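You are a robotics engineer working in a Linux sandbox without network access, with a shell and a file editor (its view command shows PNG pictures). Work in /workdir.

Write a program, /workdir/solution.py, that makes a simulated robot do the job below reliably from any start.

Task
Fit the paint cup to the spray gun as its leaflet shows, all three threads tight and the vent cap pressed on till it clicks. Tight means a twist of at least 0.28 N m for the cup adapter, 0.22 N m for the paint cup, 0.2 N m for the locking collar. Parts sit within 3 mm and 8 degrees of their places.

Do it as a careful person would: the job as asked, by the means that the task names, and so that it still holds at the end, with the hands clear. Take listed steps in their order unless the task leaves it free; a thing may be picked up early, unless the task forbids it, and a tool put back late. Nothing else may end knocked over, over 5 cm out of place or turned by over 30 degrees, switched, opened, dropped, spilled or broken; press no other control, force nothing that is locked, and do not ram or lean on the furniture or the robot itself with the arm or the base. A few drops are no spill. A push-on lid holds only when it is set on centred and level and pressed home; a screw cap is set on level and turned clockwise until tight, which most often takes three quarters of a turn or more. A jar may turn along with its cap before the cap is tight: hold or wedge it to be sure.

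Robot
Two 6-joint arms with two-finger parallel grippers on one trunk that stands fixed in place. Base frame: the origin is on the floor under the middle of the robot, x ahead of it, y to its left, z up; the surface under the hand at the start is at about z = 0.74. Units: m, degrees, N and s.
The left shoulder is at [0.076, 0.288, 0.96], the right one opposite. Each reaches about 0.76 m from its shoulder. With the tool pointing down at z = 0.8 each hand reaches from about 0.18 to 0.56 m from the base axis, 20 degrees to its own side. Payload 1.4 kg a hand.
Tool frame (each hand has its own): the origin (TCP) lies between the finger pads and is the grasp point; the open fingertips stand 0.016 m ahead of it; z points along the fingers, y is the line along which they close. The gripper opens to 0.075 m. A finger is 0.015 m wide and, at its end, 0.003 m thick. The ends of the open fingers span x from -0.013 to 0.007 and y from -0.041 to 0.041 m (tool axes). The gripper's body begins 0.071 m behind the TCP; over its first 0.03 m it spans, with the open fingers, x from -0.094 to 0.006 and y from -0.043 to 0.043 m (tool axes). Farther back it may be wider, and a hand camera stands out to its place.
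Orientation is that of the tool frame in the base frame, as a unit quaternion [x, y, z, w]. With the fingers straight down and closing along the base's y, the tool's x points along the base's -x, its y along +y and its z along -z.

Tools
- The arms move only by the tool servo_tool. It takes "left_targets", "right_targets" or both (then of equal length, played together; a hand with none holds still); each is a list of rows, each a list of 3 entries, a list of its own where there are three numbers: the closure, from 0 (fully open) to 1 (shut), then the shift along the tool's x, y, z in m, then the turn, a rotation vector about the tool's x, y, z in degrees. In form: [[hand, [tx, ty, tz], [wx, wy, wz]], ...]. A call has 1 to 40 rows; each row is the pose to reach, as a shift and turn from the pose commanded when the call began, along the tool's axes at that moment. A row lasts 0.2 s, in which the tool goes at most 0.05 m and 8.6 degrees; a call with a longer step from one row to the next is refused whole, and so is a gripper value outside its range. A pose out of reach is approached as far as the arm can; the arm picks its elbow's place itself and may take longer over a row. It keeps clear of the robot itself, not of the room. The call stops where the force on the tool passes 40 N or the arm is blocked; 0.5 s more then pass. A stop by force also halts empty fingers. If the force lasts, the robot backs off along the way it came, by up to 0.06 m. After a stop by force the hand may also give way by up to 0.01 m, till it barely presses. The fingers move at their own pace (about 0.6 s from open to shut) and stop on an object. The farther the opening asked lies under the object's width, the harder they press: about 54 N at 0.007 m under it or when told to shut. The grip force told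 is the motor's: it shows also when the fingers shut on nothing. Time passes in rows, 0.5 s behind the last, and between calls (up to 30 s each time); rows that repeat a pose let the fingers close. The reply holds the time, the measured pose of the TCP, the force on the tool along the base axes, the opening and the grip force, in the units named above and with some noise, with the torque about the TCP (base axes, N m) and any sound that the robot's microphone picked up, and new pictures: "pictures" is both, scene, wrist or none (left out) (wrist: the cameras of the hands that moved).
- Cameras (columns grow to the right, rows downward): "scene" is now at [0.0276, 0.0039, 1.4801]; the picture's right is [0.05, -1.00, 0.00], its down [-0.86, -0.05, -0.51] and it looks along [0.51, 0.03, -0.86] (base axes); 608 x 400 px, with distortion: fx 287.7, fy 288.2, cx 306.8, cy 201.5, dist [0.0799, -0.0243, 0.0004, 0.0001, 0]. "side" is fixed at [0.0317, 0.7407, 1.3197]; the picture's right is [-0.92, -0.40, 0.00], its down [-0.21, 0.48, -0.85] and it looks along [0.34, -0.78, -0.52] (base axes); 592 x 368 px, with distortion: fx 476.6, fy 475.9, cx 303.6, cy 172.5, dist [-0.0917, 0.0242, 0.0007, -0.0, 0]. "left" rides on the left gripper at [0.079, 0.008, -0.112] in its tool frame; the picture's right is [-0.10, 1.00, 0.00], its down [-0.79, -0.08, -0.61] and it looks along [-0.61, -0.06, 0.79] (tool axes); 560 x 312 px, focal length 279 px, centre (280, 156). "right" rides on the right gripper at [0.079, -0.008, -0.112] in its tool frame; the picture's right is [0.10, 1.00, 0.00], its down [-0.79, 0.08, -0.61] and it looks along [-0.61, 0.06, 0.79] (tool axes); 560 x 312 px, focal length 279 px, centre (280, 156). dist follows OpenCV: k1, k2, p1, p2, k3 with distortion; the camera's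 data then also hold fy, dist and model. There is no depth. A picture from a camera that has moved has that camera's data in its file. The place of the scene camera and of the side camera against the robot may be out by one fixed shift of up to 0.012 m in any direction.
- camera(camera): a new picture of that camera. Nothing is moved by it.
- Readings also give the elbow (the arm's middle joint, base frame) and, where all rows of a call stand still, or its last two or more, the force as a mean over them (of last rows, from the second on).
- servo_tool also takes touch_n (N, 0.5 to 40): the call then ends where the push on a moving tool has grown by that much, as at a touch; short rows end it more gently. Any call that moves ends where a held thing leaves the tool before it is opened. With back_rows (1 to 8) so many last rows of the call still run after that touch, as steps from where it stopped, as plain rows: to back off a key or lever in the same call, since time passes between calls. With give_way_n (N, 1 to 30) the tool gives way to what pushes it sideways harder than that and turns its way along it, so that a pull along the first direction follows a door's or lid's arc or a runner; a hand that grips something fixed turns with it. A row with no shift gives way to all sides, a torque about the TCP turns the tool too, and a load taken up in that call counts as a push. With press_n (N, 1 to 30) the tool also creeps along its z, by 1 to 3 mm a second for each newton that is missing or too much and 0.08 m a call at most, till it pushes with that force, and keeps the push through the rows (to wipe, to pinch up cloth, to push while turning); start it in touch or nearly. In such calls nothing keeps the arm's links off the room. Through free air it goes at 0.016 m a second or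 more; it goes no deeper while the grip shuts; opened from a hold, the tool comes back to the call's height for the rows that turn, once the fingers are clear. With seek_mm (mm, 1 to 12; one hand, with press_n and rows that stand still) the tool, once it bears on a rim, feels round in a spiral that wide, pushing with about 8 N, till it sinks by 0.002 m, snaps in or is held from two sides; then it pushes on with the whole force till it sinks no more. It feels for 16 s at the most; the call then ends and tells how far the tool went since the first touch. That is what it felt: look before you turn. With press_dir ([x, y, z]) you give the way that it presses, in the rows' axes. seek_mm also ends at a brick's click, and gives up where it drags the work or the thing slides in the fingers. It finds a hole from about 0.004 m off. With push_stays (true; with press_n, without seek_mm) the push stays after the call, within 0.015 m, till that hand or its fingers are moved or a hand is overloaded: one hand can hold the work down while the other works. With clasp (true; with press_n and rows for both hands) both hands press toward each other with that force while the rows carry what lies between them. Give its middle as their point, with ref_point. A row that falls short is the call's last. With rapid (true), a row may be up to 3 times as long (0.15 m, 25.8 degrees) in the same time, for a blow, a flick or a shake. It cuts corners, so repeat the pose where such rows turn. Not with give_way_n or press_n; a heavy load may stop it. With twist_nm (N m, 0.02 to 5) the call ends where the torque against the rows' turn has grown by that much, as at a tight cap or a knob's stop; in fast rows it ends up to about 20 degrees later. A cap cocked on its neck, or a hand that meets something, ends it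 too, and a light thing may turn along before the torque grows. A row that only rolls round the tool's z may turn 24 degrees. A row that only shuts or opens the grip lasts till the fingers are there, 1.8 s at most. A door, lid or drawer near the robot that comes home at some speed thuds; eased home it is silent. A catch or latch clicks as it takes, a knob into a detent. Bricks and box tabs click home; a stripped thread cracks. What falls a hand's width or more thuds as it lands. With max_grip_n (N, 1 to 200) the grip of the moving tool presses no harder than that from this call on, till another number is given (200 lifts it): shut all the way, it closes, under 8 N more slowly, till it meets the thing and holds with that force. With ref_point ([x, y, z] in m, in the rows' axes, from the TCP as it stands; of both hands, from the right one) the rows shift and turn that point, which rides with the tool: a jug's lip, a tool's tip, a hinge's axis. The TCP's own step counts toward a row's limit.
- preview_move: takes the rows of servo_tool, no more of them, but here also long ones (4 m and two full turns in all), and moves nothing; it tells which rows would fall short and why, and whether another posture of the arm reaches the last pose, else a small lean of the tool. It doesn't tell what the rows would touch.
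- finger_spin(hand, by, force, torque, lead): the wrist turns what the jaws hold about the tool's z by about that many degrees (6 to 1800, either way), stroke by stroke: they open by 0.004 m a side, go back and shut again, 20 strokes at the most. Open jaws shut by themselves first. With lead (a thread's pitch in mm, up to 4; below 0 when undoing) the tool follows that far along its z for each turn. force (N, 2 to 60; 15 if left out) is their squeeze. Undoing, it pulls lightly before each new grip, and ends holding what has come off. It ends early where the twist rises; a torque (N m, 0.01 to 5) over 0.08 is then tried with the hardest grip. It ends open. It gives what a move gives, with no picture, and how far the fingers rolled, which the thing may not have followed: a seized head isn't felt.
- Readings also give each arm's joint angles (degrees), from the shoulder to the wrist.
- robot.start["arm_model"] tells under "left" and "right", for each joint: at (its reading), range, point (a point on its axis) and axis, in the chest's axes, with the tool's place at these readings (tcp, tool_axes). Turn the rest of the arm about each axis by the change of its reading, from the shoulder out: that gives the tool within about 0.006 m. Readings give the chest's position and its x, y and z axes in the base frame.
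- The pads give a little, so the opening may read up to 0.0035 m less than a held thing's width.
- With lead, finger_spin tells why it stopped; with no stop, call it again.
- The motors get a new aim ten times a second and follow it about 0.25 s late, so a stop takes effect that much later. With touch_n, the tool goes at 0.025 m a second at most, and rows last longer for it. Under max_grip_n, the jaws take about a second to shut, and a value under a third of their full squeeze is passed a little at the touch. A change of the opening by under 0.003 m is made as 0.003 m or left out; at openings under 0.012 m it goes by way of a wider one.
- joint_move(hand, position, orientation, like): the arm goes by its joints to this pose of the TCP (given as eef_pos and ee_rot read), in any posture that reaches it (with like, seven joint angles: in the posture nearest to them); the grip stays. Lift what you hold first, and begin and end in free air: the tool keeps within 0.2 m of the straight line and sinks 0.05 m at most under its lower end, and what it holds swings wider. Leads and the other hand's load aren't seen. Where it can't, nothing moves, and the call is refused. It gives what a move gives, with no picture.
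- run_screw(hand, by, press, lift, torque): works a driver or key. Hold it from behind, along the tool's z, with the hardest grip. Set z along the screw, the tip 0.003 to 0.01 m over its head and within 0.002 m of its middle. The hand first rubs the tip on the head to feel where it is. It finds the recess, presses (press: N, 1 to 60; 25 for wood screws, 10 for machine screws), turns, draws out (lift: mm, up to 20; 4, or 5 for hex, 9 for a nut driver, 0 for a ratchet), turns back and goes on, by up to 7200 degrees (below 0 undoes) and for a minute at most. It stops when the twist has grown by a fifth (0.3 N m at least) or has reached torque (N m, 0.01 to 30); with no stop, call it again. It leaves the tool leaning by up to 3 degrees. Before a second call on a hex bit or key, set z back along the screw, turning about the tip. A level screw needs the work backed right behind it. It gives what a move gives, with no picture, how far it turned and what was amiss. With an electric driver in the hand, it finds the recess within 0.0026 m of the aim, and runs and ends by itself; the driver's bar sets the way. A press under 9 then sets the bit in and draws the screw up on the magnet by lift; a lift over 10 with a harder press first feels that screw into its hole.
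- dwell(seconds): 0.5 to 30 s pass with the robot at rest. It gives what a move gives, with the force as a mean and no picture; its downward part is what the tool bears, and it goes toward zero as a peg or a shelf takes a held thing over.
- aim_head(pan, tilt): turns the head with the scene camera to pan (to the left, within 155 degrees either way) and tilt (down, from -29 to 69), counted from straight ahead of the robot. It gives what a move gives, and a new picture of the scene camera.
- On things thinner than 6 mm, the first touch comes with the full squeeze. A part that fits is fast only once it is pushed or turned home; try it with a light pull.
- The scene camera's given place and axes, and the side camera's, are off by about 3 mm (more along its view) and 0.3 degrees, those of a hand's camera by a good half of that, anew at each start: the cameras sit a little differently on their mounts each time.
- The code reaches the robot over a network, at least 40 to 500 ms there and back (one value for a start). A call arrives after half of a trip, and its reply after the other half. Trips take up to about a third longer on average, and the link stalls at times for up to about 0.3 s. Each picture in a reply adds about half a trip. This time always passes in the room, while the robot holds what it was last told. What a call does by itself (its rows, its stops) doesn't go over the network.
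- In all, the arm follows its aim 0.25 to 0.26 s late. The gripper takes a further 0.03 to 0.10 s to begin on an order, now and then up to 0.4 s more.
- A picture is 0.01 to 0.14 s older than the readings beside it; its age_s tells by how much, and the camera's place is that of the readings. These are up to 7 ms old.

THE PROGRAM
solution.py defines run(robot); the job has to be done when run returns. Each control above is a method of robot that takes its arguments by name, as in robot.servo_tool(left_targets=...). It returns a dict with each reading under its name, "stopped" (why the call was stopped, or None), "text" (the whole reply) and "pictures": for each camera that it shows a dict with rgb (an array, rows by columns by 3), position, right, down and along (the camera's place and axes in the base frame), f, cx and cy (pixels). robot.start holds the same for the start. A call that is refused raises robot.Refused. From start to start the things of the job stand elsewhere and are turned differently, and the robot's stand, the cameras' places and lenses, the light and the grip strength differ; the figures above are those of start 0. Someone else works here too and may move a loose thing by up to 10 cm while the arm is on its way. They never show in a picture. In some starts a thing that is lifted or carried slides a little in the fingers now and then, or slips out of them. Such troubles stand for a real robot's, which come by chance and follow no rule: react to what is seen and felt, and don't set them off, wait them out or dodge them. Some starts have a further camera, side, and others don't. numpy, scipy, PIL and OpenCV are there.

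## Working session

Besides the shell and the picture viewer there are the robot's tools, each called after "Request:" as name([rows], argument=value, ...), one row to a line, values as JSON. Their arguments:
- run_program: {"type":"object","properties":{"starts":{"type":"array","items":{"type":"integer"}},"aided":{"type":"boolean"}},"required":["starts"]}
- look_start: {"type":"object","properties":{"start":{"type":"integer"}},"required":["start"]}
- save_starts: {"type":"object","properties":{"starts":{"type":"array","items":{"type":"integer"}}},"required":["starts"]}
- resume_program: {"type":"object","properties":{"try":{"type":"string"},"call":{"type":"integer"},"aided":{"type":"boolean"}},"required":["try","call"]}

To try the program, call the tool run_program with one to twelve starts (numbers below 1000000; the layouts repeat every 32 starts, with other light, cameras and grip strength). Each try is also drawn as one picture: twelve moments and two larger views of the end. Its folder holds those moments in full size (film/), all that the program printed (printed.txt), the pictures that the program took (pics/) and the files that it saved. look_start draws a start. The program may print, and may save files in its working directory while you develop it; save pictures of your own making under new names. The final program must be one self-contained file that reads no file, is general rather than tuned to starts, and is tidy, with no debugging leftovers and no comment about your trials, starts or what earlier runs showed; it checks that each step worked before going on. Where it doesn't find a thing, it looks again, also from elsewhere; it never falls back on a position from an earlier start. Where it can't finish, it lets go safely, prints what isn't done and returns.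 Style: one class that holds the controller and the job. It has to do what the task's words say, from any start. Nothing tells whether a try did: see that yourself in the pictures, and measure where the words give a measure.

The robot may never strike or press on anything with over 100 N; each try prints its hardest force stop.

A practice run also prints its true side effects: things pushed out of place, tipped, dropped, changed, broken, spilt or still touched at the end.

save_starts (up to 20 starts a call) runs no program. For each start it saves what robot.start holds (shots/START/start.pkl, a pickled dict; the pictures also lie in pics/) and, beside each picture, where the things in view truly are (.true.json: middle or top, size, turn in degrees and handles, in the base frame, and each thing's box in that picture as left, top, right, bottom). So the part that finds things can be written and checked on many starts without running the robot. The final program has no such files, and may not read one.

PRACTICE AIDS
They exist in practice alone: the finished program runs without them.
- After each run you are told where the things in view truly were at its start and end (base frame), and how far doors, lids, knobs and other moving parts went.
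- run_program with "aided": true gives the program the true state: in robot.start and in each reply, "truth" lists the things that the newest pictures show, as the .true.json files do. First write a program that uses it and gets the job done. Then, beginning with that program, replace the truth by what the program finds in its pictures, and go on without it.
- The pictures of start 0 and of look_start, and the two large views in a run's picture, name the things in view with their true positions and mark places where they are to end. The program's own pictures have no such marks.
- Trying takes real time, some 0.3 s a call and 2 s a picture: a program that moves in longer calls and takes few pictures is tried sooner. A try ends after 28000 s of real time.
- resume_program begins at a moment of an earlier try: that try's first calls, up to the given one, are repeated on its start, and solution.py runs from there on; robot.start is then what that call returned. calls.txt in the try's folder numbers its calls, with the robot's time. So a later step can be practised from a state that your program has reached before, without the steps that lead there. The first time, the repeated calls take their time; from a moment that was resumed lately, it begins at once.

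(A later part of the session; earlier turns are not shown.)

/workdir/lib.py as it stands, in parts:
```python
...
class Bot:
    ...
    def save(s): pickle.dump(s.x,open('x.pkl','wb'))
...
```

Request:
run_program(starts=[613,615,617,618,620,622,624,626,629,631,634,666], aided=false)

```text
start 613: the program ran to its end; ended at 1920 s after 1022 calls; force stops 0; side effects: none; picture: runs/036_start613/film.png
truly, at the start (base frame, m): sealing ring middle [0.463, 0.211, 0.753], turned -108.0 degrees; plug filter middle [0.523, 0.427, 0.761], turned -97.0 degrees; cup liner middle [0.467, 0.47, 0.767], turned -146.0 degrees; paint strainer middle [0.567, -0.257, 0.754], turned 16.0 degrees; cup lid middle [0.58, -0.029, 0.763], turned 118.0 degrees; cup adapter middle [0.424, 0.357, 0.762], turned 100.0 degrees; paint cup middle [0.647, 0.068, 0.767], turned -147.0 degrees; locking collar middle [0.417, 0.062, 0.767], turned -149.0 degrees; vent cap middle [0.425, -0.098, 0.756], turned 2.0 degrees; spray gun middle [0.497, 0.086, 0.817], turned -90.0 degrees; gun parts board middle [0.477, 0.103, 0.791], turned -90.0 degrees
truly, at the end (base frame, m): sealing ring middle [0.497, 0.103, 0.867], turned -69.0 degrees; plug filter middle [0.497, 0.103, 0.897], turned 114.0 degrees; cup liner middle [0.497, 0.103, 0.933], turned 85.0 degrees; paint strainer middle [0.497, 0.104, 0.955], turned 135.0 degrees; cup lid middle [0.497, 0.104, 0.972], turned 116.0 degrees; cup adapter middle [0.497, 0.103, 0.884], turned 36.0 degrees; paint cup middle [0.497, 0.103, 0.916], turned 161.0 degrees; locking collar middle [0.497, 0.103, 0.954], turned 170.0 degrees; vent cap middle [0.497, 0.104, 0.986], turned -47.0 degrees; spray gun middle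 [0.497, 0.086, 0.817], turned -90.0 degrees; gun parts board middle [0.477, 0.103, 0.791], turned -90.0 degrees
The sealing ring is fitted.
The cup adapter is fitted.
Setback: the plug filter is no longer where it was.
The plug filter is fitted.
The paint cup is fitted.
The cup liner is fitted.
The paint strainer is fitted.
The cup lid is fitted.
The locking collar is fitted.
The vent cap is fitted.

start 615: the program ran to its end; ended at 1985 s after 1040 calls; force stops 0; side effects: none; picture: runs/036_start615/film.png
truly, at the start (base frame, m): sealing ring middle [0.266, 0.097, 0.753], turned 39.0 degrees; plug filter middle [0.393, 0.398, 0.761], turned -128.0 degrees; cup liner middle [0.399, 0.259, 0.771], turned -40.0 degrees; paint strainer middle [0.505, -0.284, 0.757], turned -115.0 degrees; cup lid middle [0.272, -0.28, 0.763], turned -104.0 degrees; cup adapter middle [0.315, 0.029, 0.762], turned 78.0 degrees; paint cup middle [0.562, 0.188, 0.765], turned -98.0 degrees; locking collar middle [0.424, -0.098, 0.767], turned -105.0 degrees; vent cap middle [0.432, -0.333, 0.747], turned -81.0 degrees; spray gun middle [0.397, 0.036, 0.817], turned -90.0 degrees; gun parts board middle [0.377, 0.053, 0.791], turned -90.0 degrees; spray gun leaflet middle [0.685, -0.03, 0.873], turned -91.0 degrees
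truly, at the end (base frame, m): sealing ring middle [0.397, 0.054, 0.867], turned 50.0 degrees; plug filter middle [0.397, 0.053, 0.897], turned -121.0 degrees; cup liner middle [0.397, 0.053, 0.933], turned -144.0 degrees; paint strainer middle [0.397, 0.054, 0.955], turned -36.0 degrees; cup lid middle [0.397, 0.054, 0.972], turned -123.0 degrees; cup adapter middle [0.397, 0.054, 0.884], turned 118.0 degrees; paint cup middle [0.397, 0.054, 0.916], turned 148.0 degrees; locking collar middle [0.397, 0.054, 0.954], turned -54.0 degrees; vent cap middle [0.397, 0.054, 0.986], turned 164.0 degrees; spray gun middle [0.397, 0.036, 0.817], turned -90.0 degrees; gun parts board middle [0.377, 0.053, 0.791], turned -90.0 degrees
The sealing ring is fitted.
The cup adapter is fitted.
The plug filter is fitted.
The paint cup is fitted.
The cup liner is fitted.
The paint strainer is fitted.
The cup lid is fitted.
The locking collar is fitted.
The vent cap is fitted.

start 617: the program ran to its end; ended at 1637 s after 947 calls; force stops 0; side effects: none; picture: runs/036_start617/film.png
truly, at the start (base frame, m): sealing ring middle [0.428, 0.366, 0.744], turned 52.0 degrees; plug filter middle [0.523, 0.124, 0.746], turned 111.0 degrees; cup liner middle [0.323, 0.15, 0.771], turned 166.0 degrees; paint strainer middle [0.239, -0.325, 0.755], turned 64.0 degrees; cup lid middle [0.326, -0.311, 0.763], turned -134.0 degrees; cup adapter middle [0.481, 0.274, 0.762], turned -174.0 degrees; paint cup middle [0.3, 0.035, 0.78], turned 54.0 degrees; locking collar middle [0.473, -0.34, 0.767], turned 24.0 degrees; vent cap middle [0.336, -0.084, 0.756], turned -157.0 degrees; spray gun middle [0.397, -0.014, 0.817], turned -90.0 degrees; gun parts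 board middle [0.377, 0.003, 0.791], turned -90.0 degrees; spray gun leaflet middle [0.633, 0.038, 0.873], turned -89.0 degrees
truly, at the end (base frame, m): sealing ring middle [0.397, 0.003, 0.867], turned 102.0 degrees; plug filter middle [0.398, 0.003, 0.897], turned 62.0 degrees; cup liner middle [0.397, 0.002, 0.933], turned 152.0 degrees; paint strainer middle [0.397, 0.003, 0.955], turned -141.0 degrees; cup lid middle [0.398, 0.004, 0.972], turned -49.0 degrees; cup adapter middle [0.397, 0.003, 0.884], turned 109.0 degrees; paint cup middle [0.397, 0.003, 0.916], turned 148.0 degrees; locking collar middle [0.397, 0.003, 0.954], turned 65.0 degrees; vent cap middle [0.398, 0.004, 0.987], turned -154.0 degrees; spray gun middle [0.397, -0.015, 0.817], turned -90.0 degrees; gun parts board middle [0.377, 0.003, 0.791], turned -90.0 degrees
The sealing ring is fitted.
The cup adapter is fitted.
The plug filter is fitted.
The paint cup is fitted.
The cup liner is fitted.
The paint strainer is fitted.
The cup lid is fitted.
The locking collar is fitted.
The vent cap is fitted.

start 618: the program ran to its end; ended at 1685 s after 1060 calls; force stops 0; side effects: none; picture: runs/036_start618/film.png
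truly, at the start (base frame, m): sealing ring middle [0.295, 0.092, 0.753], turned 1.0 degrees; plug filter middle [0.386, 0.326, 0.761], turned 6.0 degrees; cup liner middle [0.526, 0.265, 0.767], turned -9.0 degrees; paint strainer middle [0.311, -0.006, 0.757], turned 41.0 degrees; cup lid middle [0.287, -0.116, 0.763], turned 150.0 degrees; cup adapter middle [0.358, 0.403, 0.762], turned -179.0 degrees; paint cup middle [0.252, 0.364, 0.78], turned -156.0 degrees; locking collar middle [0.461, 0.105, 0.767], turned -165.0 degrees; vent cap middle [0.337, 0.135, 0.756], turned -47.0 degrees; spray gun middle [0.397, 0.086, 0.817], turned -90.0 degrees; gun parts board middle [0.377, 0.103, 0.791], turned -90.0 degrees
truly, at the end (base frame, m): sealing ring middle [0.397, 0.104, 0.867], turned 59.0 degrees; plug filter middle [0.397, 0.104, 0.897], turned -97.0 degrees; cup liner middle [0.397, 0.103, 0.933], turned -55.0 degrees; paint strainer middle [0.397, 0.104, 0.955], turned 43.0 degrees; cup lid middle [0.397, 0.103, 0.972], turned 170.0 degrees; cup adapter middle [0.397, 0.104, 0.884], turned -34.0 degrees; paint cup middle [0.397, 0.104, 0.916], turned -129.0 degrees; locking collar middle [0.397, 0.104, 0.954], turned -141.0 degrees; vent cap middle [0.397, 0.103, 0.986], turned -64.0 degrees; spray gun middle [0.397, 0.086, 0.817], turned -90.0 degrees; gun parts board middle [0.377, 0.103, 0.791], turned -90.0 degrees
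The sealing ring is fitted.
The cup adapter is fitted.
The plug filter is fitted.
The paint cup is fitted.
The cup liner is fitted.
The paint strainer is fitted.
The cup lid is fitted.
The locking collar is fitted.
Setback: the left arm found no clear way.
The vent cap is fitted.

start 620: the program ran to its end; ended at 1781 s after 1086 calls; force stops 0; side effects: none; picture: runs/036_start620/film.png
truly, at the start (base frame, m): sealing ring middle [0.398, -0.038, 0.753], turned 30.0 degrees; plug filter middle [0.511, 0.296, 0.761], turned 100.0 degrees; cup liner middle [0.635, 0.024, 0.771], turned 131.0 degrees; paint strainer middle [0.475, -0.295, 0.757], turned -65.0 degrees; cup lid middle [0.406, -0.183, 0.763], turned 178.0 degrees; cup adapter middle [0.673, 0.245, 0.757], turned 58.0 degrees; paint cup middle [0.504, 0.375, 0.78], turned 140.0 degrees; locking collar middle [0.435, 0.079, 0.767], turned 87.0 degrees; vent cap middle [0.538, -0.215, 0.756], turned 111.0 degrees; gun parts board middle [0.527, 0.053, 0.791], turned -90.0 degrees; spray gun middle [0.547, 0.036, 0.817], turned -90.0 degrees
truly, at the end (base frame, m): sealing ring middle [0.548, 0.053, 0.867], turned 119.0 degrees; plug filter middle [0.547, 0.053, 0.897], turned 56.0 degrees; cup liner middle [0.547, 0.053, 0.933], turned 89.0 degrees; paint strainer middle [0.548, 0.054, 0.955], turned -27.0 degrees; cup lid middle [0.548, 0.054, 0.972], turned -112.0 degrees; cup adapter middle [0.547, 0.053, 0.884], turned -3.0 degrees; paint cup middle [0.547, 0.053, 0.916], turned 106.0 degrees; locking collar middle [0.547, 0.053, 0.954], turned 45.0 degrees; vent cap middle [0.548, 0.054, 0.986], turned -148.0 degrees; spray gun middle [0.547, 0.036,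 0.817], turned -90.0 degrees; gun parts board middle [0.527, 0.053, 0.791], turned -90.0 degrees
The sealing ring is fitted.
The cup adapter is fitted.
The plug filter is fitted.
The paint cup is fitted.
The cup liner is fitted.
The paint strainer is fitted.
The cup lid is fitted.
The locking collar is fitted.
Setback: the vent cap is no longer where it was.
The vent cap is fitted.

start 622: the program ran to its end; ended at 1614 s after 937 calls; force stops 0; side effects: none; picture: runs/036_start622/film.png
truly, at the start (base frame, m): sealing ring middle [0.513, 0.119, 0.75], turned 47.0 degrees; plug filter middle [0.248, 0.144, 0.761], turned 63.0 degrees; cup liner middle [0.447, 0.071, 0.771], turned -19.0 degrees; paint strainer middle [0.273, -0.296, 0.757], turned -16.0 degrees; cup lid middle [0.482, -0.345, 0.763], turned -96.0 degrees; cup adapter middle [0.233, -0.163, 0.757], turned -122.0 degrees; paint cup middle [0.259, 0.297, 0.78], turned 19.0 degrees; locking collar middle [0.322, -0.188, 0.767], turned 165.0 degrees; vent cap middle [0.341, -0.386, 0.756], turned 83.0 degrees; spray gun middle [0.397, -0.064, 0.817], turned -90.0 degrees; gun parts board middle [0.377, -0.047, 0.791], turned -90.0 degrees
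truly, at the end (base frame, m): sealing ring middle [0.397, -0.047, 0.867], turned -1.0 degrees; plug filter middle [0.397, -0.047, 0.897], turned 96.0 degrees; cup liner middle [0.397, -0.046, 0.933], turned 2.0 degrees; paint strainer middle [0.398, -0.046, 0.955], turned 83.0 degrees; cup lid middle [0.398, -0.046, 0.972], turned -148.0 degrees; cup adapter middle [0.397, -0.047, 0.884], turned -62.0 degrees; paint cup middle [0.397, -0.047, 0.916], turned 32.0 degrees; locking collar middle [0.397, -0.047, 0.954], turned -176.0 degrees; vent cap middle [0.398, -0.046, 0.986], turned 165.0 degrees; spray gun middle [0.397, -0.064, 0.817], turned -90.0 degrees; gun parts board middle [0.377, -0.047, 0.791], turned -90.0 degrees; spray gun leaflet middle [0.658, -0.123, 0.873], turned -95.0 degrees
The sealing ring is fitted.
The cup adapter is fitted.
The plug filter is fitted.
The paint cup is fitted.
The cup liner is fitted.
The paint strainer is fitted.
Setback: the cup lid is no longer where it was.
The cup lid is fitted.
The locking collar is fitted.
The vent cap is fitted.

start 624: the program ran to its end; ended at 1627 s after 868 calls; force stops 0; side effects: none; picture: runs/036_start624/film.png
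truly, at the start (base frame, m): sealing ring middle [0.48, 0.348, 0.753], turned 145.0 degrees; plug filter middle [0.448, 0.132, 0.761], turned -14.0 degrees; cup liner middle [0.489, 0.193, 0.771], turned 94.0 degrees; paint strainer middle [0.274, 0.099, 0.757], turned 38.0 degrees; cup lid middle [0.253, 0.016, 0.763], turned 88.0 degrees; cup adapter middle [0.304, 0.404, 0.762], turned -17.0 degrees; paint cup middle [0.323, 0.277, 0.78], turned 73.0 degrees; locking collar middle [0.241, -0.061, 0.766], turned 10.0 degrees; vent cap middle [0.236, -0.129, 0.747], turned 78.0 degrees; spray gun middle [0.397, 0.086, 0.817], turned -90.0 degrees; gun parts board middle [0.377, 0.103, 0.791], turned -90.0 degrees; spray gun leaflet middle [0.633, 0.195, 0.873], turned -90.0 degrees
truly, at the end (base frame, m): sealing ring middle [0.397, 0.103, 0.867], turned 13.0 degrees; plug filter middle [0.397, 0.104, 0.897], turned -83.0 degrees; cup liner middle [0.397, 0.103, 0.933], turned 44.0 degrees; paint strainer middle [0.397, 0.104, 0.955], turned 90.0 degrees; cup lid middle [0.398, 0.104, 0.972], turned 151.0 degrees; cup adapter middle [0.397, 0.104, 0.884], turned -154.0 degrees; paint cup middle [0.397, 0.104, 0.916], turned 26.0 degrees; locking collar middle [0.397, 0.104, 0.954], turned -89.0 degrees; vent cap middle [0.398, 0.104, 0.986], turned -148.0 degrees; spray gun middle [0.397, 0.086, 0.817], turned -90.0 degrees; gun parts board middle [0.377, 0.103, 0.791], turned -90.0 degrees; spray gun leaflet middle [0.633, 0.195, 0.873], turned -90.0 degrees
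The sealing ring is fitted.
Setback: the cup adapter slipped out of the fingers.
The cup adapter is fitted.
The plug filter is fitted.
The paint cup is fitted.
The cup liner is fitted.
The paint strainer is fitted.
The cup lid is fitted.
The locking collar is fitted.
The vent cap is fitted.

start 626: the program ran to its end; ended at 1970 s after 963 calls; force stops 0; side effects: none; picture: runs/036_start626/film.png
truly, at the start (base frame, m): sealing ring middle [0.37, -0.028, 0.753], turned -24.0 degrees; plug filter middle [0.515, 0.161, 0.761], turned 20.0 degrees; cup liner middle [0.444, 0.126, 0.771], turned 86.0 degrees; paint strainer middle [0.356, -0.342, 0.757], turned 59.0 degrees; cup lid middle [0.333, -0.26, 0.759], turned -108.0 degrees; cup adapter middle [0.604, 0.073, 0.762], turned -29.0 degrees; paint cup middle [0.349, 0.228, 0.78], turned -173.0 degrees; locking collar middle [0.572, -0.12, 0.767], turned -16.0 degrees; vent cap middle [0.557, -0.035, 0.756], turned 40.0 degrees; spray gun middle [0.497, -0.014, 0.817], turned -90.0 degrees; gun parts board middle [0.477, 0.003, 0.791], turned -90.0 degrees
truly, at the end (base frame, m): sealing ring middle [0.498, 0.003, 0.867], turned 56.0 degrees; plug filter middle [0.498, 0.003, 0.897], turned 15.0 degrees; cup liner middle [0.497, 0.002, 0.933], turned 31.0 degrees; paint strainer middle [0.498, 0.003, 0.955], turned 37.0 degrees; cup lid middle [0.498, 0.003, 0.972], turned -152.0 degrees; cup adapter middle [0.497, 0.003, 0.884], turned -99.0 degrees; paint cup middle [0.497, 0.003, 0.916], turned 151.0 degrees; locking collar middle [0.497, 0.003, 0.954], turned -28.0 degrees; vent cap middle [0.498, 0.003, 0.986], turned 132.0 degrees; spray gun middle [0.497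, -0.015, 0.817], turned -90.0 degrees; gun parts board middle [0.477, 0.003, 0.791], turned -90.0 degrees
The sealing ring is fitted.
The cup adapter is fitted.
The plug filter is fitted.
The paint cup is fitted.
The cup liner is fitted.
The paint strainer is fitted.
The cup lid is fitted.
The locking collar is fitted.
The vent cap is fitted.

start 629: the program ran to its end; ended at 1864 s after 1160 calls; force stops 0; side effects: none; picture: runs/036_start629/film.png
truly, at the start (base frame, m): sealing ring middle [0.429, -0.062, 0.753], turned -111.0 degrees; plug filter middle [0.509, 0.335, 0.761], turned 51.0 degrees; cup liner middle [0.433, 0.241, 0.771], turned 129.0 degrees; paint strainer middle [0.614, -0.04, 0.757], turned -151.0 degrees; cup lid middle [0.499, -0.288, 0.763], turned -70.0 degrees; cup adapter middle [0.448, -0.015, 0.762], turned 78.0 degrees; paint cup middle [0.567, -0.154, 0.78], turned -30.0 degrees; locking collar middle [0.603, -0.313, 0.767], turned -163.0 degrees; vent cap middle [0.518, -0.362, 0.75], turned 0.0 degrees
truly, at the end (base frame, m): sealing ring middle [0.548, 0.003, 0.867], turned -61.0 degrees; plug filter middle [0.547, 0.002, 0.897], turned -74.0 degrees; cup liner middle [0.547, 0.003, 0.933], turned 116.0 degrees; paint strainer middle [0.548, 0.003, 0.955], turned 48.0 degrees; cup lid middle [0.548, 0.003, 0.972], turned -90.0 degrees; cup adapter middle [0.547, 0.003, 0.884], turned 7.0 degrees; paint cup middle [0.547, 0.003, 0.916], turned 4.0 degrees; locking collar middle [0.547, 0.003, 0.954], turned -156.0 degrees; vent cap middle [0.548, 0.003, 0.987], turned 119.0 degrees; spray gun middle [0.547, -0.014, 0.817], turned -90.0 degrees
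The sealing ring is fitted.
The cup adapter is fitted.
The plug filter is fitted.
The paint cup is fitted.
The cup liner is fitted.
The paint strainer is fitted.
The cup lid is fitted.
The locking collar is fitted.
The vent cap is fitted.

start 631: the program ran to its end; ended at 2067 s after 1322 calls; force stops 0; side effects: none; picture: runs/036_start631/film.png
truly, at the start (base frame, m): sealing ring middle [0.542, 0.016, 0.753], turned 132.0 degrees; plug filter middle [0.375, 0.125, 0.761], turned -20.0 degrees; cup liner middle [0.392, 0.346, 0.771], turned 112.0 degrees; paint strainer middle [0.505, -0.213, 0.757], turned -125.0 degrees; cup lid middle [0.421, -0.269, 0.763], turned -13.0 degrees; cup adapter middle [0.486, 0.16, 0.762], turned 46.0 degrees; paint cup middle [0.38, -0.038, 0.78], turned -125.0 degrees; locking collar middle [0.303, -0.025, 0.767], turned -179.0 degrees; vent cap middle [0.333, -0.331, 0.747], turned -43.0 degrees; spray gun middle [0.447, 0.036, 0.817], turned -90.0 degrees; gun parts board middle [0.427, 0.053, 0.791], turned -90.0 degrees
truly, at the end (base frame, m): sealing ring middle [0.447, 0.053, 0.867], turned 179.0 degrees; plug filter middle [0.447, 0.053, 0.897], turned -63.0 degrees; cup liner middle [0.447, 0.054, 0.933], turned 63.0 degrees; paint strainer middle [0.448, 0.054, 0.955], turned -139.0 degrees; cup lid middle [0.448, 0.054, 0.972], turned 14.0 degrees; cup adapter middle [0.447, 0.054, 0.884], turned -57.0 degrees; paint cup middle [0.447, 0.054, 0.916], turned -179.0 degrees; locking collar middle [0.447, 0.054, 0.954], turned -91.0 degrees; vent cap middle [0.448, 0.054, 0.986], turned 51.0 degrees; spray gun middle [0.447, 0.036, 0.817], turned -90.0 degrees; gun parts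 board middle [0.427, 0.053, 0.791], turned -90.0 degrees
The sealing ring is fitted.
The cup adapter is fitted.
The plug filter is fitted.
The paint cup is fitted.
The cup liner is fitted.
The paint strainer is fitted.
The cup lid is fitted.
The locking collar is fitted.
Setback: the vent cap slipped out of the fingers.
Setback: the fingers missed the vent cap.
Setback: the vent cap slipped out of the fingers.
The vent cap is fitted.

start 634: the program ran to its end; ended at 1928 s after 1072 calls; force stops 0; side effects: none; picture: runs/036_start634/film.png
truly, at the start (base frame, m): sealing ring middle [0.482, 0.086, 0.753], turned -11.0 degrees; plug filter middle [0.37, 0.258, 0.761], turned 79.0 degrees; cup liner middle [0.526, 0.227, 0.767], turned 15.0 degrees; paint strainer middle [0.37, 0.171, 0.757], turned 80.0 degrees; cup lid middle [0.351, -0.191, 0.763], turned -155.0 degrees; cup adapter middle [0.442, 0.154, 0.762], turned -8.0 degrees; paint cup middle [0.283, 0.462, 0.767], turned -127.0 degrees; locking collar middle [0.256, -0.271, 0.767], turned -108.0 degrees; vent cap middle [0.209, -0.018, 0.747], turned 2.0 degrees; spray gun middle [0.397, 0.036, 0.817], turned -90.0 degrees; spray gun leaflet middle [0.642, -0.067, 0.873], turned -93.0 degrees; gun parts board middle [0.377, 0.053, 0.791], turned -90.0 degrees
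truly, at the end (base frame, m): sealing ring middle [0.397, 0.054, 0.867], turned -123.0 degrees; plug filter middle [0.397, 0.054, 0.897], turned -168.0 degrees; cup liner middle [0.397, 0.054, 0.933], turned -25.0 degrees; paint strainer middle [0.397, 0.054, 0.955], turned -31.0 degrees; cup lid middle [0.398, 0.054, 0.972], turned -98.0 degrees; cup adapter middle [0.397, 0.054, 0.884], turned -99.0 degrees; paint cup middle [0.397, 0.054, 0.916], turned 124.0 degrees; locking collar middle [0.397, 0.054, 0.954], turned -142.0 degrees; vent cap middle [0.398, 0.054, 0.986], turned -179.0 degrees; spray gun middle [0.397, 0.036, 0.817], turned -90.0 degrees; gun parts board middle [0.377, 0.053, 0.791], turned -90.0 degrees
The sealing ring is fitted.
The cup adapter is fitted.
Setback: the plug filter is no longer where it was.
The plug filter is fitted.
The paint cup is fitted.
The cup liner is fitted.
The paint strainer is fitted.
The cup lid is fitted.
The locking collar is fitted.
The vent cap is fitted.

start 666: the program ran to its end; ended at 2092 s after 1110 calls; force stops 0; side effects: none; picture: runs/036_start666/film.png
truly, at the start (base frame, m): sealing ring middle [0.482, 0.086, 0.753], turned -11.0 degrees; plug filter middle [0.37, 0.258, 0.761], turned 79.0 degrees; cup liner middle [0.526, 0.227, 0.767], turned 15.0 degrees; paint strainer middle [0.37, 0.171, 0.757], turned 80.0 degrees; cup lid middle [0.351, -0.191, 0.763], turned -155.0 degrees; cup adapter middle [0.442, 0.154, 0.762], turned -8.0 degrees; paint cup middle [0.283, 0.462, 0.767], turned -127.0 degrees; locking collar middle [0.256, -0.271, 0.767], turned -108.0 degrees; vent cap middle [0.209, -0.018, 0.747], turned 2.0 degrees; spray gun middle [0.397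, 0.036, 0.817], turned -90.0 degrees; spray gun leaflet middle [0.642, -0.067, 0.873], turned -93.0 degrees; gun parts board middle [0.377, 0.053, 0.791], turned -90.0 degrees
truly, at the end (base frame, m): sealing ring middle [0.397, 0.054, 0.867], turned -123.0 degrees; plug filter middle [0.397, 0.054, 0.897], turned 11.0 degrees; cup liner middle [0.397, 0.054, 0.933], turned 39.0 degrees; paint strainer middle [0.397, 0.054, 0.955], turned 90.0 degrees; cup lid middle [0.397, 0.054, 0.972], turned -86.0 degrees; cup adapter middle [0.397, 0.054, 0.884], turned 172.0 degrees; paint cup middle [0.397, 0.054, 0.916], turned 116.0 degrees; locking collar middle [0.397, 0.054, 0.954], turned -138.0 degrees; vent cap middle [0.397, 0.054, 0.986], turned 10.0 degrees; spray gun middle [0.397, 0.036, 0.817], turned -90.0 degrees; gun parts board middle [0.377, 0.053, 0.791], turned -90.0 degrees
The sealing ring is fitted.
The cup adapter is fitted.
The plug filter is fitted.
The paint cup is fitted.
The cup liner is fitted.
Setback: the paint strainer has slid in the fingers.
The paint strainer is fitted.
The cup lid is fitted.
The locking collar is fitted.
The vent cap is fitted.
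```

```bash
cd /workdir && cmp solution.py old/final_036.py && cmp solution.py runs/036_start613/solution.py && echo same; grep -n "#" solution.py | grep -v "# ---" | cut -c1-150; python - <<'EOF'
import glob,os,numpy as np,cv2
from PIL import Image
ims=[];close=[]
for d in sorted(glob.glob('runs/036_start*')):
    f=sorted(glob.glob(d+'/film/*.png'))[-1]; im=cv2.resize(np.array(Image.open(f).convert('RGB')),(400,260))
    cv2.putText(im,d[-3:],(3,16),0,0.6,(255,255,0),2)
    p=sorted(glob.glob(d+'/pics/*.png'),key=lambda f:int(os.path.basename(f).split('_')[0]))[-1]
    c=cv2.resize(np.array(Image.open(p).convert('RGB'))[::-1,::-1],(400,222)); c=(255*(c/255.)**0.75).astype(np.uint8)
    ims.append(np.vstack([im,c]))
Image.fromarray(np.vstack([np.hstack(ims[i:i+4]) for i in range(0,12,4)])).save('tmp/m.png')
EOF
```

```text
same
532:# An arm's error model: six joint offsets, the camera's turn and shift on its mount,
533:# the give of four joints under gravity, and a shift of the whole arm.
645:# Colours are ranges of hue (degrees), saturation and brightness.
```

View /workdir/tmp/m.png

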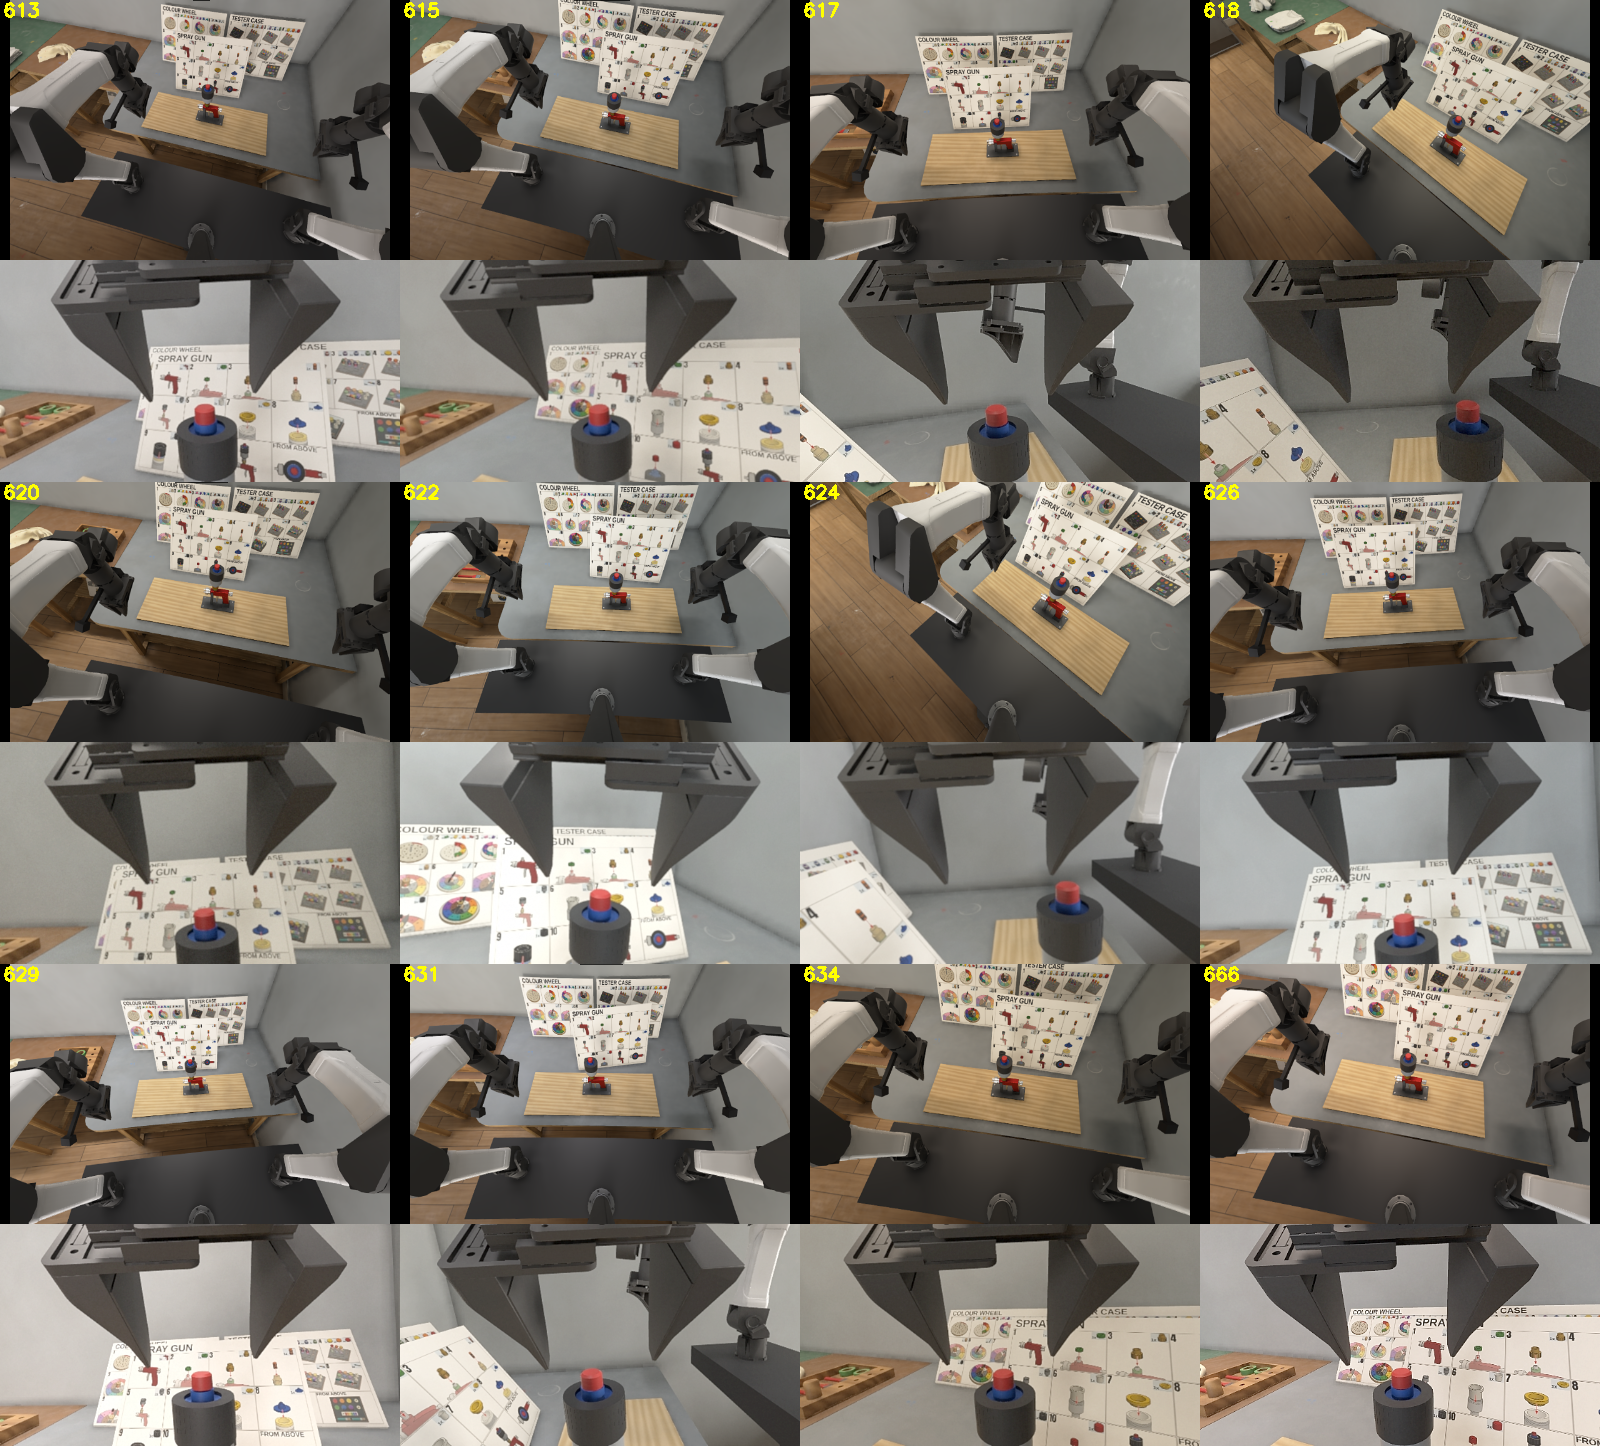

